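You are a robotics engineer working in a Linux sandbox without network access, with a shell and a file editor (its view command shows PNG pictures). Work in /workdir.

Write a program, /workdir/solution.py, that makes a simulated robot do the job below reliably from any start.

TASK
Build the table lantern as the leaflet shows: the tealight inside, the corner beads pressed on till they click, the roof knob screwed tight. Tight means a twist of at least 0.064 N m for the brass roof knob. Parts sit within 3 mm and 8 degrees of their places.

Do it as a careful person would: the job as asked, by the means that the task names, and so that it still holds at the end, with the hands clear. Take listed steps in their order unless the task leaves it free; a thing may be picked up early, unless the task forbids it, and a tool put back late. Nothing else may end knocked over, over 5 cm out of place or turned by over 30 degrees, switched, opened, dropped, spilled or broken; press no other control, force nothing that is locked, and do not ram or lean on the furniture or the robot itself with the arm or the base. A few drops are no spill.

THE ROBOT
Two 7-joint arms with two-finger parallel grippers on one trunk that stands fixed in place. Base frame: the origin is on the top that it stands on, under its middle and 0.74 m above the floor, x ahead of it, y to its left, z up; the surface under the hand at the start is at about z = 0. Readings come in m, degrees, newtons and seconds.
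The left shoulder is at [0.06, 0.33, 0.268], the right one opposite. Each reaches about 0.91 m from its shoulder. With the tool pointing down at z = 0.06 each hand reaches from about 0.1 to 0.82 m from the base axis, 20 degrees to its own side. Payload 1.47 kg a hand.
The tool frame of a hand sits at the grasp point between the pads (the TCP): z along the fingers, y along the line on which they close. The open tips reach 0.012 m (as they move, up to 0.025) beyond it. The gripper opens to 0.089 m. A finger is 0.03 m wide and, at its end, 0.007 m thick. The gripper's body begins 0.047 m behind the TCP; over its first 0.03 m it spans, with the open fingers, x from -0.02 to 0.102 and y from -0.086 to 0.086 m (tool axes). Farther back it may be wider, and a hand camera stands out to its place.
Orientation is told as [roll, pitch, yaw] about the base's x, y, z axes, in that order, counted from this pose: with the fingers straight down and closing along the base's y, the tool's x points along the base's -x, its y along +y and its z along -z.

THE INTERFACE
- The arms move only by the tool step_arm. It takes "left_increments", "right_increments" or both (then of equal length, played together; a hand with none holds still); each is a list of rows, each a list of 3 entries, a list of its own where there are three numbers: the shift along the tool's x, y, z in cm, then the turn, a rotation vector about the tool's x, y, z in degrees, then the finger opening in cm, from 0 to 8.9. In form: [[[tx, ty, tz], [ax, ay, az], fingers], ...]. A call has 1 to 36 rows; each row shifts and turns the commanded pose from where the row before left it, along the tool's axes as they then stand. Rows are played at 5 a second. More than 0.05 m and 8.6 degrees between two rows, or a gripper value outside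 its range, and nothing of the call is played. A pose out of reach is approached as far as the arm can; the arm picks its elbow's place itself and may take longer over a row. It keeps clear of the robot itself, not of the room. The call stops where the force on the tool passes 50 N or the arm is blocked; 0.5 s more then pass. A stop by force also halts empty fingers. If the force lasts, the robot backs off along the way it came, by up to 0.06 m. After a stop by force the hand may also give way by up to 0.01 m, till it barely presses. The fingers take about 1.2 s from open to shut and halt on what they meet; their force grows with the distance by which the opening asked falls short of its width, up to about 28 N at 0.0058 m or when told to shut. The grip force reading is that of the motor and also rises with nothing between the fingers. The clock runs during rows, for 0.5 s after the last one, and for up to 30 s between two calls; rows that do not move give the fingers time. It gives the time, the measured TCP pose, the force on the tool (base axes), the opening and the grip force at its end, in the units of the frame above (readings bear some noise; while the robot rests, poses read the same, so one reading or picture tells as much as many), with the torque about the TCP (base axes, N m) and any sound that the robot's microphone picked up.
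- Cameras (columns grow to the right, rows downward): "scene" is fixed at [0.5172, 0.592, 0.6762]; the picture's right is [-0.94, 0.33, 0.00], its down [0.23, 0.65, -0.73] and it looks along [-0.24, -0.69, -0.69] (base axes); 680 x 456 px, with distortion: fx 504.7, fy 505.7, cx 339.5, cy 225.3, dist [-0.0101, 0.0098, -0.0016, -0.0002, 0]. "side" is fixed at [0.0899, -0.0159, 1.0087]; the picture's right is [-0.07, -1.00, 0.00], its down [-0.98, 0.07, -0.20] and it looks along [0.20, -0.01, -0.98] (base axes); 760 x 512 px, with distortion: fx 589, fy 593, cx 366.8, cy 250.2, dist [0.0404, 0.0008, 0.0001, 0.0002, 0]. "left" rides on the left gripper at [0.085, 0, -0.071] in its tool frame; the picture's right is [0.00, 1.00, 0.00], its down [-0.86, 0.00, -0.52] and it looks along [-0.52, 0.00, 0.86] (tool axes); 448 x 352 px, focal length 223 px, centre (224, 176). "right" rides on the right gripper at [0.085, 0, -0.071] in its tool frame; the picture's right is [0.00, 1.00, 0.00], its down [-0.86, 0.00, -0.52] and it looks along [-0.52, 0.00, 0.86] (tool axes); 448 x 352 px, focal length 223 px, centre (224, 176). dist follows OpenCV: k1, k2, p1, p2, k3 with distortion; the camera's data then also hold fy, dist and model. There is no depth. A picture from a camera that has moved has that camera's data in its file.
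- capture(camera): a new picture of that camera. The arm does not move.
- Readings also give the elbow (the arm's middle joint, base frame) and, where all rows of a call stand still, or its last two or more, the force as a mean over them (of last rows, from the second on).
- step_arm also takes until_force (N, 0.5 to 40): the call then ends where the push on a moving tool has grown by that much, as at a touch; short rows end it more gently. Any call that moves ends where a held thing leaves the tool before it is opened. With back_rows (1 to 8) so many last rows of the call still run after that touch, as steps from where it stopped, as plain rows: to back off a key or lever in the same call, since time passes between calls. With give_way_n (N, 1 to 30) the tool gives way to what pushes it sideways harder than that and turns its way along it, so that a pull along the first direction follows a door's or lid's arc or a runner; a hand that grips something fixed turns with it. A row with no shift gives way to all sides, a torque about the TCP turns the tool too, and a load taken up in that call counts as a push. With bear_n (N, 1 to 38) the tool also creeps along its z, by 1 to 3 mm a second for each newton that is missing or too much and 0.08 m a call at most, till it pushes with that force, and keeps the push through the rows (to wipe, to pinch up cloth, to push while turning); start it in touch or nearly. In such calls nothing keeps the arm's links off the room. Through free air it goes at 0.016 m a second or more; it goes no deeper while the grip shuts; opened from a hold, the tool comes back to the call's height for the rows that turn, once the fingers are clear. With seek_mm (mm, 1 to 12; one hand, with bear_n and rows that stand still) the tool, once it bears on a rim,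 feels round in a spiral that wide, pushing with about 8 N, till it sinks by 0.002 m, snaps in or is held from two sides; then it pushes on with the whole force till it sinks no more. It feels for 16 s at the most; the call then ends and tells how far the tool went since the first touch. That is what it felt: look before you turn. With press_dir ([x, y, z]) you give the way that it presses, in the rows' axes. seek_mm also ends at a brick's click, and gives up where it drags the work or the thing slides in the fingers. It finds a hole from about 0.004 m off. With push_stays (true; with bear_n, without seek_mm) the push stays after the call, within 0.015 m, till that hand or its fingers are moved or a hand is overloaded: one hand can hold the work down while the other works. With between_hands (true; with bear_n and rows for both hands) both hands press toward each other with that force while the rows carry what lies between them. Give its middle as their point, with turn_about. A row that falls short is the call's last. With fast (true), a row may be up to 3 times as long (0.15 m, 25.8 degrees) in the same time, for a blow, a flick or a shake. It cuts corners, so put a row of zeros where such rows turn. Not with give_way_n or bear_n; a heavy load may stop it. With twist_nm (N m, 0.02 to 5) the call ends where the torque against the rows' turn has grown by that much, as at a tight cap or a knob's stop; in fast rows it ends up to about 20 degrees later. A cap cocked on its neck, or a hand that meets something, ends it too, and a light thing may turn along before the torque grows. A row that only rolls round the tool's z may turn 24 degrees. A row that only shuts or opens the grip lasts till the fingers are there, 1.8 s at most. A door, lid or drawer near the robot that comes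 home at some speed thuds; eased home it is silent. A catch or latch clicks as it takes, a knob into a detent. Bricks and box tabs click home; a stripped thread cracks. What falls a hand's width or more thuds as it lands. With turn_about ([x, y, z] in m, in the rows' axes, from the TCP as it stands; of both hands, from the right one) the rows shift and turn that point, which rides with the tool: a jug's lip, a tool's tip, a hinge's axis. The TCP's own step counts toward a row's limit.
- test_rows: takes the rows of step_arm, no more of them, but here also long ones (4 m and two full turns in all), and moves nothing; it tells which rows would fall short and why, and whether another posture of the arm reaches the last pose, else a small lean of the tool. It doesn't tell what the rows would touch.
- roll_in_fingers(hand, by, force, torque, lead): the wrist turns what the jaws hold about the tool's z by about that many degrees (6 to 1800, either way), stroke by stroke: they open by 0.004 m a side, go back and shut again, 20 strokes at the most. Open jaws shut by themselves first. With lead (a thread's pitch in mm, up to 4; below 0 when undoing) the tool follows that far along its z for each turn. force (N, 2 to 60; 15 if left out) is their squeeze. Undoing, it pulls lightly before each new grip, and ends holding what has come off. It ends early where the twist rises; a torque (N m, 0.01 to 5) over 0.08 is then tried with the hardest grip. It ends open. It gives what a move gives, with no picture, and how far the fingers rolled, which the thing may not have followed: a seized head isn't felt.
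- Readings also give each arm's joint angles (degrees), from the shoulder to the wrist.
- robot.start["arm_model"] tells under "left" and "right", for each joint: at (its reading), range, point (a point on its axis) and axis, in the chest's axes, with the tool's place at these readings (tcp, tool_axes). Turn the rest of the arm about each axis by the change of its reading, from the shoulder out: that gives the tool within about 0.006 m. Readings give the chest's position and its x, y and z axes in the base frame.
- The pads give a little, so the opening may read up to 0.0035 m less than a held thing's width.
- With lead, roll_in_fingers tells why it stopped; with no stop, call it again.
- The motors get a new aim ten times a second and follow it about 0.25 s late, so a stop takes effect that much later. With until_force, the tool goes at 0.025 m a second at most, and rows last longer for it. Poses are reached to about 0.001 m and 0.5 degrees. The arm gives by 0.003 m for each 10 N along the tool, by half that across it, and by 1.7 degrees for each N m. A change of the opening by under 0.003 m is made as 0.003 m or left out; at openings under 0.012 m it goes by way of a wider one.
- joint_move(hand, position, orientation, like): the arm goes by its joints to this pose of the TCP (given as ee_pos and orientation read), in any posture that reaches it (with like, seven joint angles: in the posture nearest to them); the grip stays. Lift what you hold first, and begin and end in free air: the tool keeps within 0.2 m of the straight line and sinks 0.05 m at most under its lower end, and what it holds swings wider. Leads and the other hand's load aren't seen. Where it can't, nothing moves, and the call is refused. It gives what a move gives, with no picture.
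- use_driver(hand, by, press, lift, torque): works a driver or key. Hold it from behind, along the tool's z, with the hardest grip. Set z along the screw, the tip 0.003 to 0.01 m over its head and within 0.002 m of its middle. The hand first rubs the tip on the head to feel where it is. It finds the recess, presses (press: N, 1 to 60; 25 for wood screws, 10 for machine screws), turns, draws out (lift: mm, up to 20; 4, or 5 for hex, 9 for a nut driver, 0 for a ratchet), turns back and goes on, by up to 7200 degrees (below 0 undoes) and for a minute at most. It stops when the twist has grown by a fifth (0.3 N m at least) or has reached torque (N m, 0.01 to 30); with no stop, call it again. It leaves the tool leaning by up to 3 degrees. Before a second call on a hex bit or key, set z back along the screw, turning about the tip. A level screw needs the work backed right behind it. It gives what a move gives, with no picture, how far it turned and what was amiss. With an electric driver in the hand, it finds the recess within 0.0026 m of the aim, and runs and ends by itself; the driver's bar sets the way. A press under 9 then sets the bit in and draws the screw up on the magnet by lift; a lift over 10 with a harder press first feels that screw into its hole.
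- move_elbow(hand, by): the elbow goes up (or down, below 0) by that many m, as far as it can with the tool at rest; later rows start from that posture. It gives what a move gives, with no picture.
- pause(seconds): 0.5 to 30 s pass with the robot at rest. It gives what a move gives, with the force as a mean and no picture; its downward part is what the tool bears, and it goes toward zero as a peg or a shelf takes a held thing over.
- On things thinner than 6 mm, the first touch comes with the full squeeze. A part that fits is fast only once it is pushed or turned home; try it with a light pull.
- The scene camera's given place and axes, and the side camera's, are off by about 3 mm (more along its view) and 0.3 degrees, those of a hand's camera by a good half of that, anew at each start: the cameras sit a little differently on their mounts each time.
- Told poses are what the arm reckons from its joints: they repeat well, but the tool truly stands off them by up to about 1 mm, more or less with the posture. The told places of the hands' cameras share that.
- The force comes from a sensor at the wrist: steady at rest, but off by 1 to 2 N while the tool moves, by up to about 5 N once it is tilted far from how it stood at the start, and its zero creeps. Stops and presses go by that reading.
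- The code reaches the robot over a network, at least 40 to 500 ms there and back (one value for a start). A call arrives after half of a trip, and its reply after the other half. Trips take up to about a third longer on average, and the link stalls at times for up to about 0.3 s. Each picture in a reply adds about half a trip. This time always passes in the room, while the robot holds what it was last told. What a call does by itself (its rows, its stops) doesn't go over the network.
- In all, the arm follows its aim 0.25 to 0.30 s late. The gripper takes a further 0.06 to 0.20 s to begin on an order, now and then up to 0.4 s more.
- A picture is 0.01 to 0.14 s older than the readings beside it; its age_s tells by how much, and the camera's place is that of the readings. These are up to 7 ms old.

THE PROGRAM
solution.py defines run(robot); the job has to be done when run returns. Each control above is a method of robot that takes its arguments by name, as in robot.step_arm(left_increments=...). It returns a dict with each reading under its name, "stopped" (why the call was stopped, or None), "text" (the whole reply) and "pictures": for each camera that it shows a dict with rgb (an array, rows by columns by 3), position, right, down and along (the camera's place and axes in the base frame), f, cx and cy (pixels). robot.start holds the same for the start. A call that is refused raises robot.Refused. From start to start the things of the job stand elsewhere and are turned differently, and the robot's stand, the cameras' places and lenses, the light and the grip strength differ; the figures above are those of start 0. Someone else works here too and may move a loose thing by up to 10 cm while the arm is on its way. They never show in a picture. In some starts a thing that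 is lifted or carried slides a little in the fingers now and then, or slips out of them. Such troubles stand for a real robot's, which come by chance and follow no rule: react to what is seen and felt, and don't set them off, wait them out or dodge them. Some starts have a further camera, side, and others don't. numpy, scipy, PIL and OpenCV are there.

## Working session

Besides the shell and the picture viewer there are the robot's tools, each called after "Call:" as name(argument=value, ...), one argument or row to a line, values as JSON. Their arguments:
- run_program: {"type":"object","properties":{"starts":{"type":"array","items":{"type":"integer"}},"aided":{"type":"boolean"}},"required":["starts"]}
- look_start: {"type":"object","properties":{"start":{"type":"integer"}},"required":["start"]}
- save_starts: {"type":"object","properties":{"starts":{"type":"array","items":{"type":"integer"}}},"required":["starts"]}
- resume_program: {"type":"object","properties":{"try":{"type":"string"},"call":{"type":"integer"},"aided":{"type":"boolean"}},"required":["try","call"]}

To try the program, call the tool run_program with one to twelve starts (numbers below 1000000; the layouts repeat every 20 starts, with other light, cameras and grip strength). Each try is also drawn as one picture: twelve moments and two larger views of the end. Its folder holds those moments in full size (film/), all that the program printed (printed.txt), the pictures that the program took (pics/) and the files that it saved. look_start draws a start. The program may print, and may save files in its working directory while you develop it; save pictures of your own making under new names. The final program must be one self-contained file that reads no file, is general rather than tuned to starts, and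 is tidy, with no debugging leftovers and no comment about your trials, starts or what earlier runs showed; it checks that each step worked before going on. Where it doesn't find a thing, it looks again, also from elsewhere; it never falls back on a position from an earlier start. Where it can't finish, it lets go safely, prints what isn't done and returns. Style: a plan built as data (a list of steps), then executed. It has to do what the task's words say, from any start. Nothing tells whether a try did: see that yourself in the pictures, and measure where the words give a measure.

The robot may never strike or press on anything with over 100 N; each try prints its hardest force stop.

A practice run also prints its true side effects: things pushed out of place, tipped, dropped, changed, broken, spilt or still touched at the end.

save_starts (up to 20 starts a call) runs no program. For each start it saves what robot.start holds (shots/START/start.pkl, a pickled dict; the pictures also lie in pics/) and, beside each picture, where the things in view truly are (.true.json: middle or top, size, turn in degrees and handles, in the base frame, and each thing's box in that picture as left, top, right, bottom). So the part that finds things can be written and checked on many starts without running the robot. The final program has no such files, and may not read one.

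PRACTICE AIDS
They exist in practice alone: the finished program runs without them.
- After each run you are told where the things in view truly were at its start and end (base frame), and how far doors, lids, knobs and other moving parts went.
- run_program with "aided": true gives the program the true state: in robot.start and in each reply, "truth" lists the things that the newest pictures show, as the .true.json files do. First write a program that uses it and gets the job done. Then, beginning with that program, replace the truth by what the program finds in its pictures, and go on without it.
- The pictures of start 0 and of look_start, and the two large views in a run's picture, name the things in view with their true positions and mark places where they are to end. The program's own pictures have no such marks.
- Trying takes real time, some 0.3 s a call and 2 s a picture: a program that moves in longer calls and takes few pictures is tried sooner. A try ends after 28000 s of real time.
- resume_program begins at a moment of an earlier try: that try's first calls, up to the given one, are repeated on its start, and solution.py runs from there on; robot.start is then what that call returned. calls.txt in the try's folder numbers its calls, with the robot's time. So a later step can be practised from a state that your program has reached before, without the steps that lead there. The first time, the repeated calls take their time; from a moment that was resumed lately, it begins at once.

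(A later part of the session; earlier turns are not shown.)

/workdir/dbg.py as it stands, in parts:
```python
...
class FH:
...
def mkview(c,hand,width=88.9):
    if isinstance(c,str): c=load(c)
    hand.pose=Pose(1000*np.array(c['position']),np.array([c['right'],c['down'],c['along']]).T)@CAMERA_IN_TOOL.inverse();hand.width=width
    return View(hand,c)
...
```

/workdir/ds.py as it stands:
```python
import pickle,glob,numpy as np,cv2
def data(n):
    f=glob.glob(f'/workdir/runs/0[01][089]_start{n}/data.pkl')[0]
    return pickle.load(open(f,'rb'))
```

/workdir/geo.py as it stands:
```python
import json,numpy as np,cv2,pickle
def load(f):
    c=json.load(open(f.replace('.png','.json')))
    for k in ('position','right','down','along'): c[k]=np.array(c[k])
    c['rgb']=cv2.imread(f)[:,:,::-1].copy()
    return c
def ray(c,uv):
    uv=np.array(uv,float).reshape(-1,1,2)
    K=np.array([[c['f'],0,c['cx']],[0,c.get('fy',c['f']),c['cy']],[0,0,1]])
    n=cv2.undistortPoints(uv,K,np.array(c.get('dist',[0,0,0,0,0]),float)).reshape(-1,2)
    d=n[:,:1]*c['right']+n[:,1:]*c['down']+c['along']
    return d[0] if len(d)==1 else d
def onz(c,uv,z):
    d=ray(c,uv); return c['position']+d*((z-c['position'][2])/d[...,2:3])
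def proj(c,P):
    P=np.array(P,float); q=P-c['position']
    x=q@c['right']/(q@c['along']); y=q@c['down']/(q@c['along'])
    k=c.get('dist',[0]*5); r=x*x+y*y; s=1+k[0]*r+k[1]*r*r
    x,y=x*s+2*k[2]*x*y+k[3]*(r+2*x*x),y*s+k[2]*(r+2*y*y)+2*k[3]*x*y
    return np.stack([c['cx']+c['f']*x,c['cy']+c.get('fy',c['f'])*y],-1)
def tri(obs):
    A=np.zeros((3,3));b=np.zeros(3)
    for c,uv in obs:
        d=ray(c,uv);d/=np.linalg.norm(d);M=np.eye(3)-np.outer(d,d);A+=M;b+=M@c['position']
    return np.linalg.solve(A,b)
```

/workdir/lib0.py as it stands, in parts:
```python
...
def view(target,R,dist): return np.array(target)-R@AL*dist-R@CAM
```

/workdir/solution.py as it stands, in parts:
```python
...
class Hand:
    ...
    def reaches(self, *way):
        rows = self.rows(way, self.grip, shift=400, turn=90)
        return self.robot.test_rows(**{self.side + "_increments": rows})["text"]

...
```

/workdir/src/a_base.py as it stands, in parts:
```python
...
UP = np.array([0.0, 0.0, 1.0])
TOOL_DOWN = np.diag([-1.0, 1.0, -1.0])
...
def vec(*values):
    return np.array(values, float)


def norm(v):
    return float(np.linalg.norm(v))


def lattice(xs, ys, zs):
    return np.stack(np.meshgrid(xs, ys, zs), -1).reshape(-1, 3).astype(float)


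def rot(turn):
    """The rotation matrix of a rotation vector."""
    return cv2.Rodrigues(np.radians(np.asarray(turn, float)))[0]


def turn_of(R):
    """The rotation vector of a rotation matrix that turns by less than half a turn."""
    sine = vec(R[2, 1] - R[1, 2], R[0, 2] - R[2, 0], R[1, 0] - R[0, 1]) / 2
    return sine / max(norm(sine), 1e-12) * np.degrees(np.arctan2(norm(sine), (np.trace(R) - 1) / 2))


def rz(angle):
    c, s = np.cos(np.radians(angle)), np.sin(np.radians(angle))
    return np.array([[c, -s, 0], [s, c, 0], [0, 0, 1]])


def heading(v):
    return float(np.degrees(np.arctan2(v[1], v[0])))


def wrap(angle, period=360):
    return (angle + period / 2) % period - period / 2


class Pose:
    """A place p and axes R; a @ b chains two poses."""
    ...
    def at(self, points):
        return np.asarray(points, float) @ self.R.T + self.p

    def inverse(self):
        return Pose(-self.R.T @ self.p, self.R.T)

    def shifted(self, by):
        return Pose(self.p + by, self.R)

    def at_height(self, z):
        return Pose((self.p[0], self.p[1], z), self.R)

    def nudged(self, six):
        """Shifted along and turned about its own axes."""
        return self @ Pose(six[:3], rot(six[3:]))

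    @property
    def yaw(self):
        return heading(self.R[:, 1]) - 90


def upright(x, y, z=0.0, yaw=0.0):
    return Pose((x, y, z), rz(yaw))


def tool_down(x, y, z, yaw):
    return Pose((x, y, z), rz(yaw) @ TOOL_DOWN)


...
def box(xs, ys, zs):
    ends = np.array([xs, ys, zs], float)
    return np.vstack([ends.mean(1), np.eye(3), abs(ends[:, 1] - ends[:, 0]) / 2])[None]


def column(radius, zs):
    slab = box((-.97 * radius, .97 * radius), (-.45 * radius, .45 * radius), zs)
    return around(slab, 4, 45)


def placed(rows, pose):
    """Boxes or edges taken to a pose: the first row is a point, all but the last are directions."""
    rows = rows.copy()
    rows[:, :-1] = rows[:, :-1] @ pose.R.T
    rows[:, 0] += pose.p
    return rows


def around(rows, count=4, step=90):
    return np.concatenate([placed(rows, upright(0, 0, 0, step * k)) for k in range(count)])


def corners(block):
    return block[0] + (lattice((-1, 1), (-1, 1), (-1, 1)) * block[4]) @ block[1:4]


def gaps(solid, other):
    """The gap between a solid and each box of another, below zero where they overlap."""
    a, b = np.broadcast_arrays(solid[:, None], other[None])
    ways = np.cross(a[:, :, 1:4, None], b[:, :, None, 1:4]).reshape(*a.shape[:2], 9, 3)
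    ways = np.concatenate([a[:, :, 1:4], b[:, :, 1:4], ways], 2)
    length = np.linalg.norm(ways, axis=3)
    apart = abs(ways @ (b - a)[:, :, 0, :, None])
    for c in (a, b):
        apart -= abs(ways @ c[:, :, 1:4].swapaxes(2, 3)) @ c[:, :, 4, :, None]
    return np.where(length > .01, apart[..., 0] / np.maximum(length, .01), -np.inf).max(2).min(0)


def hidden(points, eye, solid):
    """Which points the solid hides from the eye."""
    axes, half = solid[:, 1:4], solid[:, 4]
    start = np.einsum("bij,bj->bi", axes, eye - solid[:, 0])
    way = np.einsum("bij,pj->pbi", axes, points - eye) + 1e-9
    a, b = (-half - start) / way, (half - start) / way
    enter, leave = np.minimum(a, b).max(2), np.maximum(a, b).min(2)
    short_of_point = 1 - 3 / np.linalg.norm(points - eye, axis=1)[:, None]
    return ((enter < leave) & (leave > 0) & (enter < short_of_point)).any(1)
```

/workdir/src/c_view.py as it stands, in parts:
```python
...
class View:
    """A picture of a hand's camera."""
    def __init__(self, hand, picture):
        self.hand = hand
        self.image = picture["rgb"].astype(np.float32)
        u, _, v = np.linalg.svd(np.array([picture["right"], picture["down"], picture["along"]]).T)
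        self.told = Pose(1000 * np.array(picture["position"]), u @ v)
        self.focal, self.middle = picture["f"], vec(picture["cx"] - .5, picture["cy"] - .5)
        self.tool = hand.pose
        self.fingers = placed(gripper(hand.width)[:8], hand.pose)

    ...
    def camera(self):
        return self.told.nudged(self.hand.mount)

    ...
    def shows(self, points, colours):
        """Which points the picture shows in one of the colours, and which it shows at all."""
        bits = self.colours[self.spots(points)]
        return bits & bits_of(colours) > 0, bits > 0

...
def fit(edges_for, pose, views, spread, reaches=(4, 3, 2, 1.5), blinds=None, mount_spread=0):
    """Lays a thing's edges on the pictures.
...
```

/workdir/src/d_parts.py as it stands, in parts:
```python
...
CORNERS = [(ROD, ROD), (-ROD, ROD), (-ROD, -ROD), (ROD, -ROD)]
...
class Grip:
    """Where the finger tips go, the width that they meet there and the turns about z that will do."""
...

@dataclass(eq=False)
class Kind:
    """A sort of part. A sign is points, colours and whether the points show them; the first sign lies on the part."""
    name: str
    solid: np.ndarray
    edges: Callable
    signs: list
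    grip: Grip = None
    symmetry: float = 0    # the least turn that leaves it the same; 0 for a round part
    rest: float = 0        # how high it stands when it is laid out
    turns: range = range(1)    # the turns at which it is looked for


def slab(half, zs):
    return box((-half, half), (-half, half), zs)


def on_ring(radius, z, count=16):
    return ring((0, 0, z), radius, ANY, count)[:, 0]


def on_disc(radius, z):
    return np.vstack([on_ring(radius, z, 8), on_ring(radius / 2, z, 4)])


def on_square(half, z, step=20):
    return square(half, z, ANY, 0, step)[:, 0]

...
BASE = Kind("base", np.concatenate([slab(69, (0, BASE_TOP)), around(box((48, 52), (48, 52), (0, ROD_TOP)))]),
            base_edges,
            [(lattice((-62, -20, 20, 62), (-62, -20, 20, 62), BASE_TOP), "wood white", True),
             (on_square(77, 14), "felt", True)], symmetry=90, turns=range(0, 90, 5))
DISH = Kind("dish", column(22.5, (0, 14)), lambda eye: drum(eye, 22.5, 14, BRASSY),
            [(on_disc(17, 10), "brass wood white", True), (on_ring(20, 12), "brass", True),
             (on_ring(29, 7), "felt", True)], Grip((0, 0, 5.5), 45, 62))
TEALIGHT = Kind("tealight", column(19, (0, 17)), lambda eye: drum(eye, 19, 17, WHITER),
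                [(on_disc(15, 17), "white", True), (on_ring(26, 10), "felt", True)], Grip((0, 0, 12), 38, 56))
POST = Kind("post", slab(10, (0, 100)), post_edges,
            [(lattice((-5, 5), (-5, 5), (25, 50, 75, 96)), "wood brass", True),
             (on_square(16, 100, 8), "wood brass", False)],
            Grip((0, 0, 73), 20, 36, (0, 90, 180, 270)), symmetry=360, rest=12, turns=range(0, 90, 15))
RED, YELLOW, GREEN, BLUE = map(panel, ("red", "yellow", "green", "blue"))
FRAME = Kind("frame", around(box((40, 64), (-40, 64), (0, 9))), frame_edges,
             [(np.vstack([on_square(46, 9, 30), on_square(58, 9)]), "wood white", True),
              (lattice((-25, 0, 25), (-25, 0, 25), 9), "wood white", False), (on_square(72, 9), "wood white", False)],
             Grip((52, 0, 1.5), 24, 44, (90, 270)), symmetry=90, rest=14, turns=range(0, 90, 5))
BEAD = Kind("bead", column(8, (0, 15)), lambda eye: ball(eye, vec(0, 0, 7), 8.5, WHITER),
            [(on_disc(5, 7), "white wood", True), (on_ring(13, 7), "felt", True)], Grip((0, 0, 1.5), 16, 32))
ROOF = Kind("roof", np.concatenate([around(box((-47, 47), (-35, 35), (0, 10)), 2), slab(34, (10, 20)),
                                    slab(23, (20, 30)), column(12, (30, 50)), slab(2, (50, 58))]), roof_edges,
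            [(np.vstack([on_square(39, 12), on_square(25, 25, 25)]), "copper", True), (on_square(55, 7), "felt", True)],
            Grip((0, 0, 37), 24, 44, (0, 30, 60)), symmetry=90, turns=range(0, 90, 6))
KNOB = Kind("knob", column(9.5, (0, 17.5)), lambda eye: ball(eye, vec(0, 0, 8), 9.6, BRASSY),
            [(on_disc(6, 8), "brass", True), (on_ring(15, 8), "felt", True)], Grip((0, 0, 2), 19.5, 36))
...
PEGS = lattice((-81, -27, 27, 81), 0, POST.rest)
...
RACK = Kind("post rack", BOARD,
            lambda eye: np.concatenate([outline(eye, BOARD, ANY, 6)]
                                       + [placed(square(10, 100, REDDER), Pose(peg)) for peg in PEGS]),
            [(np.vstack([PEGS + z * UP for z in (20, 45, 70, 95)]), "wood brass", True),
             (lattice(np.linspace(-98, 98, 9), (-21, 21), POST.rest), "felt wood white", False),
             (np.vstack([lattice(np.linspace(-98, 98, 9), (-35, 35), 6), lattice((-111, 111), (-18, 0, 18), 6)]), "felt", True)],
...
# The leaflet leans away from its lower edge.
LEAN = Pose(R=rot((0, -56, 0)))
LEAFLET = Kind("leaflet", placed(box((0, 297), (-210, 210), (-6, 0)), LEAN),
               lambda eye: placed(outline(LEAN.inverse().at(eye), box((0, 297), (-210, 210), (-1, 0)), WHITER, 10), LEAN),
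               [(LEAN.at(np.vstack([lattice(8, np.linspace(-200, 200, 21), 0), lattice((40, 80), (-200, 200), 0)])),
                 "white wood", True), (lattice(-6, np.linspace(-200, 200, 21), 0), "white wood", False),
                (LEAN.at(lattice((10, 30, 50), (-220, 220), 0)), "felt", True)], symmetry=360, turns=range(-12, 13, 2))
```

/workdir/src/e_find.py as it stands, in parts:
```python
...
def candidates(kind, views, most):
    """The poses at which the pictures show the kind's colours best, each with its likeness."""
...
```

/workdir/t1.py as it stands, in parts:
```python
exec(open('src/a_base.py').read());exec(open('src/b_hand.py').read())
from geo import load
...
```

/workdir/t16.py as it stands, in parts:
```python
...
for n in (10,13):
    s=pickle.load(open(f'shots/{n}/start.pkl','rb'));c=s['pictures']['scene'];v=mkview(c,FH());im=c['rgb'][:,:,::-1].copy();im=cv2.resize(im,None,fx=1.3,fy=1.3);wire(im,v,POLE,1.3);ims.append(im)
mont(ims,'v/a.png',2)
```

```bash
cd /workdir; python - <<'E'
s=open('src/a_base.py').read()
s=s.replace('''def hidden(points''','''def grown(solid, by):
    solid = solid.copy()
    solid[:, 4] += by
    return solid


def inside(points, solid):
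    local = np.einsum("bij,pbj->pbi", solid[:, 1:4], points[:, None] - solid[:, 0])
    return (abs(local) < solid[:, 4]).all(2).any(1)


def hidden(points''')
s=s.replace('''    @property
    def yaw(self):
        return heading(self.R[:, 1]) - 90
''','''    def near(self, other, shift, turn):
        cosine = (np.trace(self.R.T @ other.R) - 1) / 2
        return norm(self.p - other.p) <= shift and cosine >= np.cos(np.radians(turn))

    @property
    def yaw(self):
        return heading(self.R[:, 1]) - 90
''')
open('src/a_base.py','w').write(s)
s=open('src/d_parts.py').read()
s=s.replace("rot((0, -56, 0)))","rot((0, -60, 0)))")
s=s.replace("Grip((0, 0, 12), 38, 56)","Grip((0, 0, 12.3), 38, 56)")
s+='''

@dataclass(eq=False)
class Part:
    kind: Kind
    pose: Pose

    @property
    def solid(self):
        return placed(self.kind.solid, self.pose)

    def edges(self, eye):
        return placed(self.kind.edges(self.pose.inverse().at(eye)), self.pose)


def solid_of(parts):
    return np.concatenate([np.zeros((0, 5, 3))] + [part.solid for part in parts])


def edges_of(parts, among):
    """The edges of some parts of an assembly, without those that later parts cover."""
    def edges(eye):
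        each = [part.edges(eye) for part in parts]
        covers = [grown(solid_of(among[among.index(part) + 1:]), 1.5) for part in parts]
        return np.concatenate([own[~inside(own[:, 0], cover)] for own, cover in zip(each, covers)])
    return edges
'''
open('src/d_parts.py','w').write(s)
E
cat > src/b_hand.py <<'E'


# ---------------------------------------------------------------- the hands

OPEN = 88.9
ROW_SHIFT, ROW_TURN, MOST_ROWS = 48.0, 8.3, 36
SHOULDER_Z, TOOL_LENGTH, WRIST_OFFSET, SPAN = 268.0, 247.0, 76.0, (134.0, 649.0)


def tip_reach(opening):
    """How far the finger tips reach beyond the TCP; they swing forward as they close."""
    return np.sqrt(55.0 ** 2 - ((opening - 18) / 2) ** 2) - 30


def fingers(opening):
    tip, half = tip_reach(opening), opening / 2
    return around(np.concatenate([box((-16, 16), (half, half + 7.5), (tip - 22, tip)),
                                  box((-16, 16), (half, half + 14), (tip - 42, tip - 22)),
                                  box((-18, 18), (max(half - 8, .7 * half), half + 28), (tip - 58, tip - 42)),
                                  box((-18, 18), (.6 * half, .25 * opening + 65), (-85, tip - 58))]), 2, 180)


def gripper(opening):
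    """The gripper with its camera as a solid in the tool's frame."""
    return np.concatenate([fingers(opening),
                           box((-24, 24), (-52, 52), (-85, -47)),
                           box((-36, 36), (-55, 55), (-130, -85)),
                           box((-45, 45), (-55, 55), (-250, -130)),
                           box((-62, -35), (-18, 18), (-122, -80)),
                           box((68, 103), (-20, 20), (-110, -58))])


class Hand:
    """One arm with its gripper and camera. Its aim is the pose that was last commanded."""

    def __init__(self, robot, side):
        self.robot, self.side = robot, side
        self.sign = 1 if side == "left" else -1
        self.shoulder = vec(60, 330 * self.sign, SHOULDER_Z)
        self.mount, self.calibrated, self.heard = np.zeros(6), False, ""
        self.read(robot.start)
        self.aim, self.grip = self.pose, min(self.width, OPEN)

    def read(self, reply):
        roll, pitch, yaw = reply[self.side + "_orientation"]
        self.pose = Pose(1000 * np.array(reply[self.side + "_ee_pos"]),
                         rz(yaw) @ rot((0, pitch, 0)) @ rot((roll, 0, 0)) @ TOOL_DOWN)
        self.width = 1000 * reply[self.side + "_width"]
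        self.twist = reply[self.side + "_ft_torque"][2]
        self.joints = reply[self.side + "_joint angles"]
        self.elbow = 1000 * np.array(reply[self.side + "_elbow"])
        self.heard += str(reply.get("heard", ""))
        self.reply = reply

    def wrist(self, pose):
        """The angle of the last joint at a pose, with the elbow straight up."""
        return wrap(self.sign * (pose.yaw - heading(pose.p - self.shoulder)) - 180)

    def margin(self, pose):
        """How far a pose lies within the arm's reach."""
        axis = pose.R[:, 2]
        out = pose.p - TOOL_LENGTH * axis - self.shoulder
        across = out - axis * (out @ axis)
        span = norm(out - WRIST_OFFSET * across / norm(across))
        return min(span - SPAN[0], SPAN[1] - span)

    def polar(self, pose, wrist):
        """A pose as numbers that blend into a path round the shoulder, short of the wrist's stop."""
        out = pose.p - self.shoulder
        yaw = heading(out) + self.sign * (wrist + 180)
        return np.r_[norm(out[:2]), heading(out), out[2], yaw, turn_of(rz(-yaw) @ pose.R @ TOOL_DOWN)]

    def from_polar(self, radius, bearing, height, yaw, *tilt):
        return Pose(self.shoulder + rz(bearing) @ (radius, 0, height), rz(yaw) @ rot(tilt) @ TOOL_DOWN)

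    def path(self, way, shift=ROW_SHIFT):
        """The poses, one to a row, that lead from the aim through those of a way."""
        wrist = self.joints[6] + wrap(self.wrist(self.aim) - self.joints[6])
        a, poses = self.polar(self.aim, wrist), []
        for pose in way:
            turn = wrap(self.wrist(pose) - wrist)
            wrist = wrist + turn if abs(turn) < 20 else self.wrist(pose)
            b = self.polar(pose, wrist)
            length = norm((b - a)[:3] * (1, np.radians(max(a[0], b[0])), 1))
            count = int(np.ceil(max(1, length / shift, norm((b - a)[3:]) / ROW_TURN)))
            poses += [self.from_polar(*c) for c in np.linspace(a, b, count + 1)[1:]]
            a = b
        return poses

    def move(self, *way, grip=None, shift=ROW_SHIFT, rest=0, **options):
        """Goes through the poses; gives why the arm stopped early, or None."""
        self.grip = self.grip if grip is None else float(np.clip(grip, 0, OPEN))
        poses = [self.aim] + self.path(way or [self.aim], shift)
        poses += poses[-1:] * rest
        steps = [a.inverse() @ b for a, b in zip(poses, poses[1:])]
        rows = [[(step.p / 10).tolist(), np.round(turn_of(step.R), 6).tolist(), self.grip / 10] for step in steps]
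        stopped = None
        while rows and not stopped:
            self.read(self.robot.step_arm(**{self.side + "_increments": rows[:MOST_ROWS]}, **options))
            rows, stopped = rows[MOST_ROWS:], self.reply["stopped"]
        aim = poses[-1]
        if stopped:
            aim = min(self.path(way or [self.aim], .3), key=lambda pose: norm(pose.p - self.pose.p))
        miss = aim.inverse() @ self.pose
        if aim.near(self.pose, 10, 10):
            turn = turn_of(miss.R)
            self.aim = aim.nudged(np.r_[miss.p - np.clip(miss.p, -.6, .6), turn - np.clip(turn, -.3, .3)])
        else:
            self.aim = self.pose
        return stopped

    def do(self, control, **arguments):
        """Uses one of the robot's own controls on this hand; gives why it stopped."""
        self.read(getattr(self.robot, control)(hand=self.side, **arguments))
        self.aim = self.pose
        return self.reply["stopped"]

    def look(self):
        return View(self, self.robot.capture(camera=self.side)["pictures"][self.side])
E
sed -i 's/placed(gripper(hand.width)\[:8\], hand.pose)/placed(fingers(hand.width), hand.pose)/' src/c_view.py
cat >> dbg.py <<'E'
CAMERA_IN_TOOL = Pose((85, 0, -71), np.array([[0, -.8556, -.5176], [1, 0, 0], [0, -.5176, .8556]]))
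E
cat > src/f_bench.py <<'E'


# ---------------------------------------------------------------- what is where

TRAVEL, LOOKOUT = 260.0, 380.0
ARM_FOOT = np.concatenate([column(64, (0, 12)), column(50, (0, 190)), column(85, (190, 330))])
FIXTURES = np.concatenate([box((-300, 900), (-900, 900), (-20, 0)), column(50, (0, 70)),
                           box((-110, 60), (-28, 28), (70, 105)), box((-120, 25), (-22, 22), (105, 500)),
                           placed(ARM_FOOT, upright(60, 330)), placed(ARM_FOOT, upright(60, -330))])


def standing(kind, pose):
    return upright(*pose.p[:2], kind.rest, pose.yaw if kind.symmetry else 0)


class Bench:
    """The parts on the table, and the lantern with what is built into it, in its own frame."""

    def __init__(self):
        self.views, self.loose, self.lantern = [], [], None
        self.built = [Part(BASE, Pose())]

    def solid(self, without=None):
        lantern = [placed(solid_of(self.built), self.lantern)] if self.lantern else []
        return np.concatenate([FIXTURES, solid_of([part for part in self.loose if part is not without])] + lantern)

    def find(self, kind, views, count=1, enough=.3):
        """The likeliest parts of a kind in the pictures, apart from the things that are known."""
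        known, found = grown(self.solid()[1:], 3), []
        for pose, likeness in candidates(kind, views, count + 10):
            if not inside(pose.at([(0, 0, 5)]), known).any() and len(found) < count + 3:
                pose, share = max((fit(kind.edges, pose, [view], (4, 4, 0, 0, 0, 5)) for view in views),
                                  key=lambda result: result[1])
                found.append((likeness * share, Part(kind, standing(kind, pose))))
        found.sort(key=lambda result: -result[0])
        return [part for score, part in found[:count] if score > enough]

    def cluttered(self, points):
        """Which points no survey picture shows against bare felt."""
        return ~np.any([view.shows(points, "felt")[0] for view in self.views], 0)

    def free_spots(self):
        """Places on the bare felt, the roomiest first."""
        spots = lattice(np.arange(160, 480, 20), np.arange(-520, 280, 20), 0)
        known, room = self.solid()[1:], np.zeros(len(spots))
        for radius in range(10, 100, 10):
            points = (spots[:, None] + on_ring(radius, 3)).reshape(-1, 3)
            free = ~(self.cluttered(points) | inside(points, grown(known, 5))).reshape(len(spots), -1).any(1)
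            room[free & (room == radius - 10)] = radius
        return [(spots[k], room[k]) for k in np.argsort(-room, kind="stable")]


# ---------------------------------------------------------------- choosing grips

TILTS = (0, -10, -20, -30, 15)


def twins(kind, pose):
    """The poses in which a part looks the same as in this one."""
    return [pose @ upright(0, 0, 0, turn) for turn in range(0, 360, kind.symmetry or 30)]


def holds(kind, tilts):
    """The poses of the tool, in a part's frame, in which it can hold the part."""
    grip = kind.grip
    for tilt in tilts:
        aside = -8 * np.sign(tilt)
        rise = (16 - abs(aside)) * np.sin(np.radians(abs(tilt)))
        lean = Pose(R=rot((0, tilt, 0))) @ Pose((-aside, 0, -tip_reach(grip.width)))
        for twin in twins(kind, Pose()):
            for turn in grip.turns:
                yield twin @ tool_down(*grip.tips, turn).shifted(rise * UP) @ lean


def tilt_of(pose):
    return np.degrees(np.arccos(min(1, -pose.R[2, 2])))


def room_for(tool, solid, obstacles):
    """The gaps between a solid that rides on the tool and the obstacles near it."""
    near = np.linalg.norm((obstacles[:, 0] - tool.p)[:, :2], axis=1) < 230 + np.linalg.norm(obstacles[:, 4], axis=1)
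    return gaps(placed(solid, tool), obstacles[near])


def effort(hand, tool, opening, obstacles):
    """How awkward it is to come down from the height of travel to a pose; infinite if it can't be done."""
    margin = min(hand.margin(tool), hand.margin(tool.at_height(TRAVEL)))
    wrist = hand.wrist(tool)
    if margin < 8 or abs(wrist) > 152:
        return np.inf
    room = room_for(tool.shifted(3 * UP), gripper(opening), obstacles)
    if room.min() < 2.5:
        return np.inf
    return (.2 * max(0, 50 - margin) + .2 * max(0, abs(wrist) - 120) + .02 * abs(wrist - hand.joints[6])
            + .1 * (np.maximum(0, 18 - room) ** 2).sum())


def best_seating(hand, kind, hold, seat, obstacles):
    """The least effort with which a hand can bring a part to its seat, and the tool's pose there."""
    return min(((effort(hand, twin @ hold, kind.grip.opening, obstacles), twin @ hold) for twin in twins(kind, seat)),
               key=lambda option: option[0])


def pick_options(bench, hands, part, tilts):
    """Effort, hand and hold for each way to pick a part up, the easiest first."""
    obstacles, opening, options = bench.solid(without=part), part.kind.grip.opening, []
    hull = np.concatenate([corners(block) for block in grown(gripper(opening), 4)])
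    for rank, hand in enumerate(hands):
        for hold in holds(part.kind, tilts):
            tool = part.pose @ hold
            cost = effort(hand, tool, opening, obstacles)
            if cost < np.inf:
                points = tool.at(hull)
                clutter = bench.cluttered(points[points[:, 2] < 200]).sum()
                options.append((cost + .5 * clutter + 1.5 * tilt_of(tool) + 12 * rank, hand, hold))
    return sorted(options, key=lambda option: option[0])


def best_carry(bench, hands, part, seat, tilts):
    """The hand and hold with which a part can go straight to its seat, or None."""
    obstacles, least, best = bench.solid(without=part), np.inf, None
    for cost, hand, hold in pick_options(bench, hands, part, tilts)[:40]:
        if cost < least:
            cost += best_seating(hand, part.kind, hold, seat, obstacles)[0]
            if cost < least:
                least, best = cost, (hand, hold)
    return best
E
cat > t17.py <<'E'
exec(open('dbg.py').read())
from ds import data
import sys
class FR:
    def __init__(s,n): s.start=pickle.load(open(f'shots/{n}/start.pkl','rb'))
seats=[(DISH,upright(0,0,14)),(TEALIGHT,upright(0,0,16))]+[(POST,upright(*CORNERS[k],14,90*k)) for k in range(4)]+[(k,upright(0,0,0,a)@upright(0,50,18)) for k,a in((BLUE,0),(GREEN,-90),(YELLOW,180),(RED,90))]+[(FRAME,upright(0,0,114))]+[(BEAD,upright(*c,123)) for c in CORNERS]+[(ROOF,upright(0,0,116)),(KNOB,upright(0,0,170))]
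for n in eval(sys.argv[1]):
    o,t=data(n);H={'left':FH(),'right':FH()};B=Bench();B.views=[mkview(c,H[s]) for tag,s,c in o if tag=='survey'];t0=time.time()
    R=FR(n%20);hands=[Hand(R,'right'),Hand(R,'left')]
    B.lantern=B.find(BASE,B.views)[0].pose
    for kind,c in((LEAFLET,1),(RACK,1),(FRAME,1),(ROOF,1),(RED,1),(GREEN,1),(BLUE,1),(YELLOW,1),(DISH,1),(TEALIGHT,1),(KNOB,1),(BEAD,4)):
        f=B.find(kind,B.views,c);B.loose+=f
        if len(f)<c: print('missing',kind.name)
        if kind is RACK and f: B.loose+=[Part(POST,f[0].pose@Pose(p)) for p in PEGS]
    s=f'{n} {time.time()-t0:.0f}s '
    for kind,seat in seats:
        P=[p for p in B.loose if p.kind is kind]
        if not P: continue
        part=P[0];tl=(0,) if kind is KNOB else TILTS
        b=best_carry(B,hands,part,B.lantern@seat,tl)
        if b:
            h,hold=b;tool=part.pose@hold;hands.sort(key=lambda x:x is not h);r=room_for(tool.shifted(3*UP),gripper(kind.grip.opening),B.solid(part)[1:]).min()
            r2=room_for(best_seating(h,kind,hold,B.lantern@seat,B.solid(part))[1].shifted(3*UP),gripper(kind.grip.opening)[2:],B.solid(part)).min() if kind in(DISH,) else 0
            s+=f'{kind.name[:3]}:{h.side[0]}'+(f' t{tilt_of(tool):.0f}' if tilt_of(tool)>1 else '')+(f' g{r:.0f}' if r<12 else '')+' '
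        else:
            op=pick_options(B,hands,part,TILTS);s+=f'{kind.name[:3].upper()}:RELAY'+(f'({op[0][1].side[0]} t{tilt_of(op[0][2]):.0f})' if op else '(NONE!)')+' '
        B.loose.remove(part);B.built.append(Part(kind,seat))
    print(s,f'{time.time()-t0:.0f}s',flush=True)
E
export OMP_NUM_THREADS=1; (python t17.py "range(20,30)" > /tmp/o1 2>&1 &  python t17.py "range(30,40)" > /tmp/o2 2>&1; wait); cat /tmp/o1 /tmp/o2
```

```text
20 10s dis:r tea:r g10 pos:r pos:r pos:l pos:l blu:l gre:r yel:r red:r fra:r bea:r t10 bea:r g11 bea:r t20 bea:r roo:l KNO:RELAY(l t15)  12s
21 8s dis:r tea:r t10 g8 pos:r pos:r pos:l pos:l blu:l gre:r yel:r red:r fra:r bea:r t10 g8 bea:r t20 bea:r t20 g10 bea:r roo:l kno:l  10s
22 8s dis:l g4 tea:r pos:r pos:r pos:r pos:l blu:l gre:r yel:r red:r fra:r bea:r t10 g11 bea:l bea:l bea:l roo:r kno:l  10s
23 8s dis:l tea:l pos:l pos:l pos:l pos:l blu:r gre:r yel:r red:r fra:r bea:r t20 bea:r bea:r g8 bea:r t20 roo:r t10 kno:r  10s
24 9s DIS:RELAY(r t0) tea:r t10 pos:r pos:r t10 pos:r t10 pos:r blu:r gre:r yel:r RED:RELAY(r t0) fra:r bea:r g10 bea:r t10 bea:r t20 bea:r roo:r t10 kno:r  11s
25 7s dis:r tea:r pos:r pos:r pos:l pos:l blu:l gre:r yel:r red:r fra:r bea:r t10 bea:r bea:l bea:l t20 g9 roo:l t15 kno:l  10s
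26 8s dis:r tea:r pos:r pos:r pos:l pos:l blu:l gre:r yel:r red:r fra:r bea:r bea:r t20 g8 bea:r t10 bea:r roo:r t20 kno:r  11s
27 8s dis:r g7 tea:r pos:r pos:l pos:l pos:l blu:l gre:r yel:r red:r fra:r bea:r bea:r t20 g9 bea:r g8 bea:r roo:r KNO:RELAY(r t20)  11s
28 8s dis:r tea:r g7 pos:r pos:r pos:r pos:r blu:r gre:r yel:r red:r fra:r bea:l t20 g7 bea:l t15 BEA:RELAY(NONE!) bea:r roo:r t10 kno:l  10s
29 8s DIS:RELAY(r t20) tea:l pos:l pos:l pos:l pos:l blu:l gre:r yel:r red:r fra:r bea:r bea:r bea:r bea:r t20 roo:r kno:r  11s
30 9s dis:r tea:r pos:r g12 pos:r pos:l pos:l blu:l gre:r yel:r red:r fra:r bea:r bea:r t10 g9 bea:r bea:r t20 roo:l g10 kno:l  11s
31 8s dis:r tea:r pos:r g12 pos:r pos:l pos:l blu:l gre:r yel:r red:r fra:r bea:r bea:r bea:r bea:r roo:l KNO:RELAY(l t20)  10s
32 7s dis:l tea:l pos:l pos:l pos:l pos:l blu:l gre:r yel:r red:r fra:r bea:r bea:r bea:r bea:r roo:r t10 kno:r  9s
33 8s dis:l g7 tea:l pos:l pos:l pos:l pos:l blu:l gre:r yel:r red:r fra:r bea:r t20 g3 bea:r t20 g4 bea:r bea:l roo:l t20 kno:l  11s
34 7s dis:l tea:r pos:r pos:r pos:r pos:l blu:l gre:r yel:r red:r fra:r bea:l bea:l bea:l bea:l roo:l t20 kno:l  10s
35 8s dis:r tea:r pos:r pos:r pos:r pos:l blu:l gre:r yel:r red:r fra:r bea:r bea:r t20 g8 bea:r t20 g10 bea:l roo:l kno:r  10s
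36 8s dis:r tea:r pos:r pos:r pos:r pos:r blu:r gre:r yel:r red:r fra:r bea:r t20 bea:r t20 bea:r t10 bea:r t30 roo:r t10 kno:r  9s
37 8s dis:l tea:l pos:l pos:l pos:l pos:l blu:l gre:r yel:r red:r fra:r bea:r bea:r bea:l bea:l t10 roo:l t15 kno:l  11s
38 8s dis:r g7 tea:r pos:r pos:r pos:l pos:l blu:l gre:r yel:r red:r fra:r bea:r bea:r bea:r t20 bea:r roo:r kno:r  11s
39 8s dis:r tea:l pos:l pos:l pos:l pos:l blu:l gre:r yel:r red:r fra:r bea:r bea:r bea:r t10 bea:r t10 g9 roo:l KNO:RELAY(l t20)  12s
```

```bash
cd /workdir; python - <<'E'
s=open('src/f_bench.py').read()
a=s.index('def room_for');b=s.index('def effort')
s=s[:a]+'''def room_for(tool, solid, obstacles):
    """The gaps between a solid that rides on the tool and those obstacles that rise beside it."""
    solid = placed(solid, tool)
    near = np.linalg.norm((obstacles[:, 0] - tool.p)[:, :2], axis=1) < 230 + np.linalg.norm(obstacles[:, 4], axis=1)
    return np.append(gaps(solid, obstacles[near & (heights(obstacles)[1] > heights(solid)[0].min())]), np.inf)


'''+s[b:]
s=s.replace("room_for(tool.shifted(3 * UP), gripper(opening), obstacles)","room_for(tool, gripper(opening), obstacles)")
s=s.replace("TILTS = (0, -10, -20, -30, 15)","TILTS = (0, -10, -20, -30, 15, 30)")
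open('src/f_bench.py','w').write(s)
s=open('src/a_base.py').read()
s=s.replace('''def gaps(''','''def heights(solid):
    """How low and how high each box reaches."""
    reach = (abs(solid[:, 1:4, 2]) * solid[:, 4]).sum(1)
    return solid[:, 0, 2] - reach, solid[:, 0, 2] + reach


def gaps(''')
s=s.replace("length = np.linalg.norm(ways, axis=3)","length = np.linalg.norm(ways, axis=3)")
open('src/a_base.py','w').write(s)
s=open('t17.py').read()
s=s.replace("tool.shifted(3*UP),gripper","tool,gripper").replace("if op else '(NONE!)')","if op else f'(NONE! {part.pose.p})')")
open('t17.py','w').write(s)
E
cat > e16.py <<'E'

def run(robot):
    R=Hand(robot,'right');L=Hand(robot,'left')
    L.move(L.aim.at_height(380),tool_down(140,640,380,160))
    R.move(R.aim.at_height(260),R.from_polar(300,0,-8,180,0,0,0))
    def test(*way):
        poses=[R.aim]+R.path(way)
        poses=poses[:1]+poses[1:][::-1][::2][::-1]
        steps=[a.inverse()@b for a,b in zip(poses,poses[1:])]
        return robot.test_rows(right_increments=[[(s.p/10).tolist(),turn_of(s.R).tolist(),3] for s in steps])['text']
    shown=0
    for az,wr in((0,0),(0,90),(0,-90),(80,0),(-70,0)):
      for z in(26,66,113,160):
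        s=f'az{az} wr{wr} z{z}: '
        for r in(110,125,140,155,170,185,200,215):
            p=R.from_polar(r,az,z-268,az-(wr+180),0,0,0);t=test(p.at_height(260),p)
            ok='every row' in t;s+=f'{r}({R.margin(p):.0f}){"+" if ok else "-"} '
            if not ok and shown<3 and r in(125,170):print(t[:500]);shown+=1
        print(s)
E
cat src/[a-f]_*.py e16.py > solution.py
export OMP_NUM_THREADS=1; (python t17.py "range(20,30)" > /tmp/o1 2>&1 &  python t17.py "range(30,40)" > /tmp/o2 2>&1; wait); cat /tmp/o1 /tmp/o2
```

```text
20 10s dis:r tea:r g10 pos:r pos:r pos:l pos:l blu:l gre:r yel:r red:r fra:r bea:r t10 bea:r g11 bea:r t20 bea:r roo:l KNO:RELAY(l t15)  12s
21 8s dis:r TEA:RELAY(r t20) pos:r g12 pos:r pos:l pos:l blu:l gre:r yel:r red:r fra:r bea:r t10 g8 bea:r t20 bea:r t20 g9 bea:r roo:l kno:l  9s
22 7s dis:l g4 tea:r pos:r pos:r pos:r pos:l blu:l gre:r yel:r red:r fra:r bea:r t10 g11 bea:l bea:l bea:l roo:r kno:l  8s
23 8s dis:l tea:l pos:l pos:l pos:l pos:l blu:r gre:r yel:r red:r fra:r bea:r t20 bea:r bea:r g6 bea:l t10 roo:r t10 kno:r  9s
24 9s DIS:RELAY(r t0) TEA:RELAY(r t0) pos:r pos:r t10 pos:r t10 pos:r blu:r gre:r yel:r RED:RELAY(r t0) fra:r bea:r g10 bea:r t10 bea:r t20 bea:r roo:r t10 kno:r  10s
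25 7s dis:r tea:r pos:r pos:r pos:l pos:l blu:l gre:r yel:r red:r fra:r bea:l bea:r bea:l bea:l t15 g11 roo:l t15 kno:l  8s
26 8s dis:r tea:r pos:r pos:r pos:l pos:l blu:l gre:r yel:r red:r fra:r bea:r bea:r t30 g7 bea:r t10 bea:r roo:r t20 kno:r  10s
27 8s dis:r g7 tea:r pos:r pos:l pos:l pos:l blu:l gre:r yel:r red:r fra:r bea:r bea:r t20 g9 bea:r g7 bea:r roo:r KNO:RELAY(r t20)  10s
28 8s dis:r tea:r g7 pos:r pos:r pos:r pos:r blu:r gre:r yel:r red:r fra:r bea:l t20 g7 bea:l t15 bea:r t30 g4 bea:r roo:r t10 kno:l  9s
29 10s DIS:RELAY(r t20) tea:l pos:l pos:l pos:l pos:l blu:l gre:r yel:r red:r fra:r bea:r bea:r bea:r g12 bea:r t20 roo:r kno:r  11s
30 9s dis:r g10 tea:r pos:r g12 pos:r pos:l pos:l blu:l gre:r yel:r red:r fra:r bea:r bea:r t10 g7 bea:r bea:r t20 roo:l g10 kno:l  10s
31 7s dis:r tea:r pos:r g12 pos:r pos:l pos:l blu:l gre:r yel:r red:r fra:r bea:r bea:r bea:r bea:r roo:l KNO:RELAY(l t20)  8s
32 8s dis:l tea:l pos:l pos:l pos:l pos:l blu:l gre:r yel:r red:r fra:r bea:r bea:r bea:r bea:r roo:r t10 kno:r  9s
33 8s dis:l g5 tea:l pos:l pos:l pos:l pos:l blu:l gre:r yel:r red:r fra:r bea:r t30 g6 bea:r t20 g3 bea:r bea:l roo:l t20 kno:l  9s
34 7s dis:l g10 tea:r pos:r pos:r pos:r pos:l blu:l gre:r yel:r red:r fra:r bea:l bea:l bea:l bea:l roo:l t20 kno:l  8s
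35 8s dis:r tea:r pos:r pos:r pos:r pos:l blu:l gre:r yel:r red:r fra:r bea:r bea:r t20 g7 bea:r t20 g10 bea:l roo:l kno:r  9s
36 8s dis:r tea:r pos:r pos:r pos:r pos:r blu:r gre:r yel:r red:r fra:r bea:l t15 bea:l t20 bea:r t10 bea:r t30 roo:r t10 kno:r  9s
37 8s dis:l tea:l pos:l pos:l pos:l pos:l blu:l gre:r yel:r red:r fra:r bea:r bea:r bea:l bea:l t10 g11 roo:l t15 kno:l  10s
38 9s dis:r g4 tea:r pos:r pos:r pos:l pos:l blu:l gre:r yel:r red:r fra:r bea:r bea:r bea:r t20 bea:r roo:r kno:r  10s
39 10s dis:r tea:l pos:l pos:l pos:l pos:l blu:l gre:r yel:r red:r fra:r bea:r bea:r bea:r t10 bea:r t10 g9 roo:l KNO:RELAY(l t20)  11s
```

Call:
run_program(
  starts=[0],
)

```text
start 0: the program ran to its end; ended at 19 s after 162 calls; force stops 0; side effects: none; picture: runs/021_start0/film.png
truly, at the start (base frame, m): lantern base middle [0.319, 0.032, 0.066], turned -86.0 degrees; brass tealight dish middle [0.204, -0.095, 0.007], turned -164.0 degrees; tealight middle [0.352, -0.096, 0.009], turned 9.0 degrees; grooved post middle [0.478, 0.272, 0.062], turned 95.0 degrees; grooved post middle [0.483, 0.219, 0.062], turned -175.0 degrees; grooved post middle [0.487, 0.165, 0.062], turned 95.0 degrees; grooved post middle [0.492, 0.111, 0.062], turned -175.0 degrees; red window panel middle [0.494, -0.157, 0.052], turned -90.0 degrees; yellow window panel middle [0.414, -0.273, 0.052], turned -90.0 degrees; green window panel middle [0.494, -0.273, 0.052], turned -90.0 degrees; blue window panel middle [0.414, -0.157, 0.052], turned -90.0 degrees; square frame middle [0.31, 0.222, 0.019], turned -84.0 degrees; copper roof middle [0.226, -0.233, 0.029], turned 30.0 degrees; white corner bead middle [0.499, 0.033, 0.008], turned 75.0 degrees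; white corner bead middle [0.447, -0.049, 0.008], turned -39.0 degrees; white corner bead middle [0.189, 0.039, 0.008], turned 111.0 degrees
truly, at the end (base frame, m): lantern base middle [0.319, 0.032, 0.066], turned -86.0 degrees; brass tealight dish middle [0.204, -0.095, 0.007], turned -164.0 degrees; tealight middle [0.352, -0.096, 0.009], turned 9.0 degrees; grooved post middle [0.478, 0.272, 0.062], turned 95.0 degrees; grooved post middle [0.483, 0.219, 0.062], turned -175.0 degrees; grooved post middle [0.487, 0.165, 0.062], turned 95.0 degrees; grooved post middle [0.492, 0.111, 0.062], turned -175.0 degrees; red window panel middle [0.494, -0.157, 0.052], turned -90.0 degrees; yellow window panel middle [0.414, -0.273, 0.052], turned -90.0 degrees; green window panel middle [0.494, -0.273, 0.052], turned -90.0 degrees; blue window panel middle [0.414, -0.157, 0.052], turned -90.0 degrees; square frame middle [0.31, 0.222, 0.019], turned -84.0 degrees; copper roof middle [0.226, -0.233, 0.029], turned 30.0 degrees; white corner bead middle [0.499, 0.033, 0.008], turned 75.0 degrees; white corner bead middle [0.447, -0.049, 0.008], turned -39.0 degrees; white corner bead middle [0.189, 0.039, 0.008], turned 111.0 degrees
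right hand would fall short: row 4, 5 (row 4: the arm would meet the robot's body; short by 0.025 m and 0.0 degrees; no clear posture reaches the last pose from here; it does with the tool turned by [-11.0, 11.0, 0.0] degrees about the base axes)
right hand would fall short: row 4 (row 4: the arm would meet the robot's body; short by 0.029 m and 0.0 degrees; another posture of the arm reaches the last pose)
az0 wr0 z26: 110(-100)- 125(-85)- 140(-70)- 155(-55)- 170(-40)- 185(-25)+ 200(-10)+ 215(5)+ 
right hand would fall short: row 5 (row 5: the arm would meet the robot's body; short by 0.079 m and 0.0 degrees; no clear posture reaches the last pose from here; it does with the tool turned by [-11.0, 11.0, 0.0] degrees about the base axes)
az0 wr0 z66: 110(-78)- 125(-67)- 140(-56)- 155(-43)- 170(-30)+ 185(-16)+ 200(-2)+ 215(12)+ 
az0 wr0 z113: 110(-36)- 125(-30)- 140(-22)+ 155(-13)+ 170(-2)+ 185(9)+ 200(20)+ 215(33)+ 
az0 wr0 z160: 110(9)- 125(13)+ 140(19)+ 155(26)+ 170(34)+ 185(43)+ 200(52)+ 215(63)+ 
az0 wr90 z26: 110(-100)- 125(-85)- 140(-70)- 155(-55)- 170(-40)- 185(-25)+ 200(-10)+ 215(5)+ 
az0 wr90 z66: 110(-78)- 125(-67)- 140(-56)- 155(-43)- 170(-30)+ 185(-16)+ 200(-2)+ 215(12)+ 
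az0 wr90 z113: 110(-36)- 125(-30)- 140(-22)- 155(-13)- 170(-2)+ 185(9)+ 200(20)+ 215(33)+ 
az0 wr90 z160: 110(9)- 125(13)- 140(19)- 155(26)+ 170(34)+ 185(43)+ 200(52)+ 215(63)+ 
az0 wr-90 z26: 110(-100)- 125(-85)- 140(-70)- 155(-55)- 170(-40)- 185(-25)+ 200(-10)+ 215(5)+ 
az0 wr-90 z66: 110(-78)- 125(-67)- 140(-56)- 155(-43)- 170(-30)+ 185(-16)+ 200(-2)+ 215(12)+ 
az0 wr-90 z113: 110(-36)- 125(-30)- 140(-22)- 155(-13)- 170(-2)+ 185(9)+ 200(20)+ 215(33)+ 
az0 wr-90 z160: 110(9)- 125(13)- 140(19)- 155(26)+ 170(34)+ 185(43)+ 200(52)+ 215(63)+ 
az80 wr0 z26: 110(-100)- 125(-85)- 140(-70)- 155(-55)- 170(-40)- 185(-25)+ 200(-10)+ 215(5)+ 
az80 wr0 z66: 110(-78)- 125(-67)- 140(-56)- 155(-43)- 170(-30)+ 185(-16)+ 200(-2)+ 215(12)+ 
az80 wr0 z113: 110(-36)- 125(-30)- 140(-22)+ 155(-13)+ 170(-2)+ 185(9)+ 200(20)+ 215(33)+ 
az80 wr0 z160: 110(9)- 125(13)+ 140(19)+ 155(26)+ 170(34)+ 185(43)+ 200(52)+ 215(63)+ 
az-70 wr0 z26: 110(-100)- 125(-85)- 140(-70)- 155(-55)- 170(-40)- 185(-25)+ 200(-10)+ 215(5)+ 
az-70 wr0 z66: 110(-78)- 125(-67)- 140(-56)- 155(-43)- 170(-30)+ 185(-16)+ 200(-2)+ 215(12)+ 
az-70 wr0 z113: 110(-36)- 125(-30)- 140(-22)+ 155(-13)+ 170(-2)+ 185(9)+ 200(20)+ 215(33)+ 
az-70 wr0 z160: 110(9)- 125(13)- 140(19)+ 155(26)+ 170(34)+ 185(43)+ 200(52)+ 215(63)+
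```

```bash
cd /workdir; python - <<'E'
s=open('src/f_bench.py').read()
s=s.replace("column(85, (190, 330))","column(98, (190, 330))")
a=s.index('def room_for');b=s.index('def best_seating')
s=s[:a]+'''def room_for(tool, solid, obstacles):
    """The gap between a solid that rides on the tool and the obstacles that rise beside it."""
    solid = placed(solid, tool)
    near = np.linalg.norm((obstacles[:, 0] - tool.p)[:, :2], axis=1) < 230 + np.linalg.norm(obstacles[:, 4], axis=1)
    return gaps(solid, obstacles[near & (heights(obstacles)[1] > heights(solid)[0].min())]).min(initial=np.inf)


def effort(hand, tool, opening, obstacles):
    """How awkward it is to come down from the height of travel to a pose; infinite if it can't be done."""
    margin = min(hand.margin(tool), hand.margin(tool.at_height(TRAVEL)))
    wrist = hand.wrist(tool)
    if margin < 0 or abs(wrist) > 152:
        return np.inf
    room = room_for(tool, gripper(opening), obstacles)
    if room < 2.5:
        return np.inf
    return (.015 * max(0, 50 - margin) ** 2 + .4 * max(0, 14 - room) ** 2
            + .2 * max(0, abs(wrist) - 120) + .02 * abs(wrist - hand.joints[6]))


'''+s[b:]
open('src/f_bench.py','w').write(s)
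s=open('src/b_hand.py').read()
s=s.replace("(134.0, 649.0)","(114.0, 641.0)")
open('src/b_hand.py','w').write(s)
s=open('src/a_base.py').read()
s=s.replace('''def gaps(solid, other):
    """The gap between a solid and each box of another, below zero where they overlap."""''','''def gap(solid, other):
    """The gap between two solids, below zero where they overlap."""''').replace(".max(2).min(0)",".max(2).min(initial=np.inf)")
open('src/a_base.py','w').write(s)
s=open('src/f_bench.py').read()
s=s.replace("return gaps(solid, obstacles[near & (heights(obstacles)[1] > heights(solid)[0].min())]).min(initial=np.inf)","return gap(solid, obstacles[near & (heights(obstacles)[1] > heights(solid)[0].min())])")
open('src/f_bench.py','w').write(s)
s=open('t17.py').read()
s=s.replace("B.solid(part)[1:]).min()","B.solid(part))").replace("gripper(kind.grip.opening)[2:],B.solid(part)).min() if kind in(DISH,) else 0","gripper(kind.grip.opening),B.solid(part))").replace("(f' g{r:.0f}' if r<12 else '')","(f' g{r:.0f}' if r<10 else '')+(f' G{r2:.0f}' if r2<10 else '')")
open('t17.py','w').write(s)
E
export OMP_NUM_THREADS=1; (python t17.py "range(20,30)" > /tmp/o1 2>&1 &  python t17.py "range(30,40)" > /tmp/o2 2>&1; wait); cat /tmp/o1 /tmp/o2 | sed 's/pos:[rl] //g; s/\(blu\|gre\|yel\|red\|fra\):[rl] \([a-z]\{3\}:\)/\2/g'
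```

```text
20 8s dis:r tea:r g10 gre:r red:r bea:r t10 bea:r bea:r t20 bea:r roo:l kno:r  9s
21 8s dis:r TEA:RELAY(r t20) gre:r red:r bea:r t10 g8 bea:r t20 bea:r t20 g9 bea:r roo:r kno:r  9s
22 8s DIS:RELAY(r t20) tea:r gre:r red:r bea:r t10 bea:l bea:l bea:l roo:r kno:l  9s
23 9s dis:l tea:l gre:r red:r bea:r t20 bea:r bea:r g6 bea:r t20 roo:r t10 kno:r  10s
24 8s dis:r tea:r t30 t20 gre:r yel:r RED:RELAY(r t0) bea:r g10 bea:r t20 bea:r t20 bea:r roo:r t10 kno:r  9s
25 8s dis:r tea:r gre:r red:r bea:l bea:r bea:l bea:l t15 roo:l t15 kno:l  9s
26 9s dis:r tea:r gre:r red:r bea:r bea:r t20 g5 bea:r t10 bea:r roo:r t10 kno:r  10s
27 9s dis:r g8 tea:r gre:r red:r bea:r bea:r t20 g9 bea:r g7 bea:r roo:r KNO:RELAY(r t20)  10s
28 8s dis:r tea:r g7 gre:r red:r bea:l t20 g7 bea:r bea:r t30 g4 bea:r roo:r t10 kno:l  9s
29 8s DIS:RELAY(r t20) tea:l gre:r red:r bea:r bea:r bea:r bea:r t20 roo:r kno:r  9s
30 8s dis:r g10 tea:r gre:r red:r bea:r bea:r t10 g8 bea:r bea:r t20 roo:r t20 kno:l  9s
31 9s dis:r tea:r gre:r red:r bea:r bea:r bea:r bea:l roo:l KNO:RELAY(l t20)  10s
32 7s dis:l tea:l gre:r red:r bea:r bea:r bea:r bea:r roo:r t10 kno:r  8s
33 9s dis:l g5 tea:l gre:r red:r bea:r t20 g7 bea:r t20 g3 bea:r bea:r roo:r t20 kno:r  10s
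34 8s dis:l g10 tea:r gre:r red:r bea:l bea:l bea:l bea:l roo:r t20 kno:r  9s
35 7s dis:r tea:r gre:r red:r bea:r bea:r t20 g7 bea:r t20 g10 bea:r t20 roo:r t10 kno:r  8s
36 8s dis:r tea:r gre:r red:r bea:r t20 bea:r t20 bea:r t10 bea:r t20 roo:r t10 kno:r  9s
37 8s dis:l tea:l gre:r red:r bea:r bea:r bea:l bea:l t10 roo:l t15 kno:l  10s
38 8s dis:r g4 tea:r gre:r red:r bea:r bea:r bea:r t20 bea:r roo:r kno:r  9s
39 8s dis:r tea:r gre:r red:r bea:r bea:r bea:r t10 bea:r t10 g9 roo:l KNO:RELAY(l t20)  10s
```

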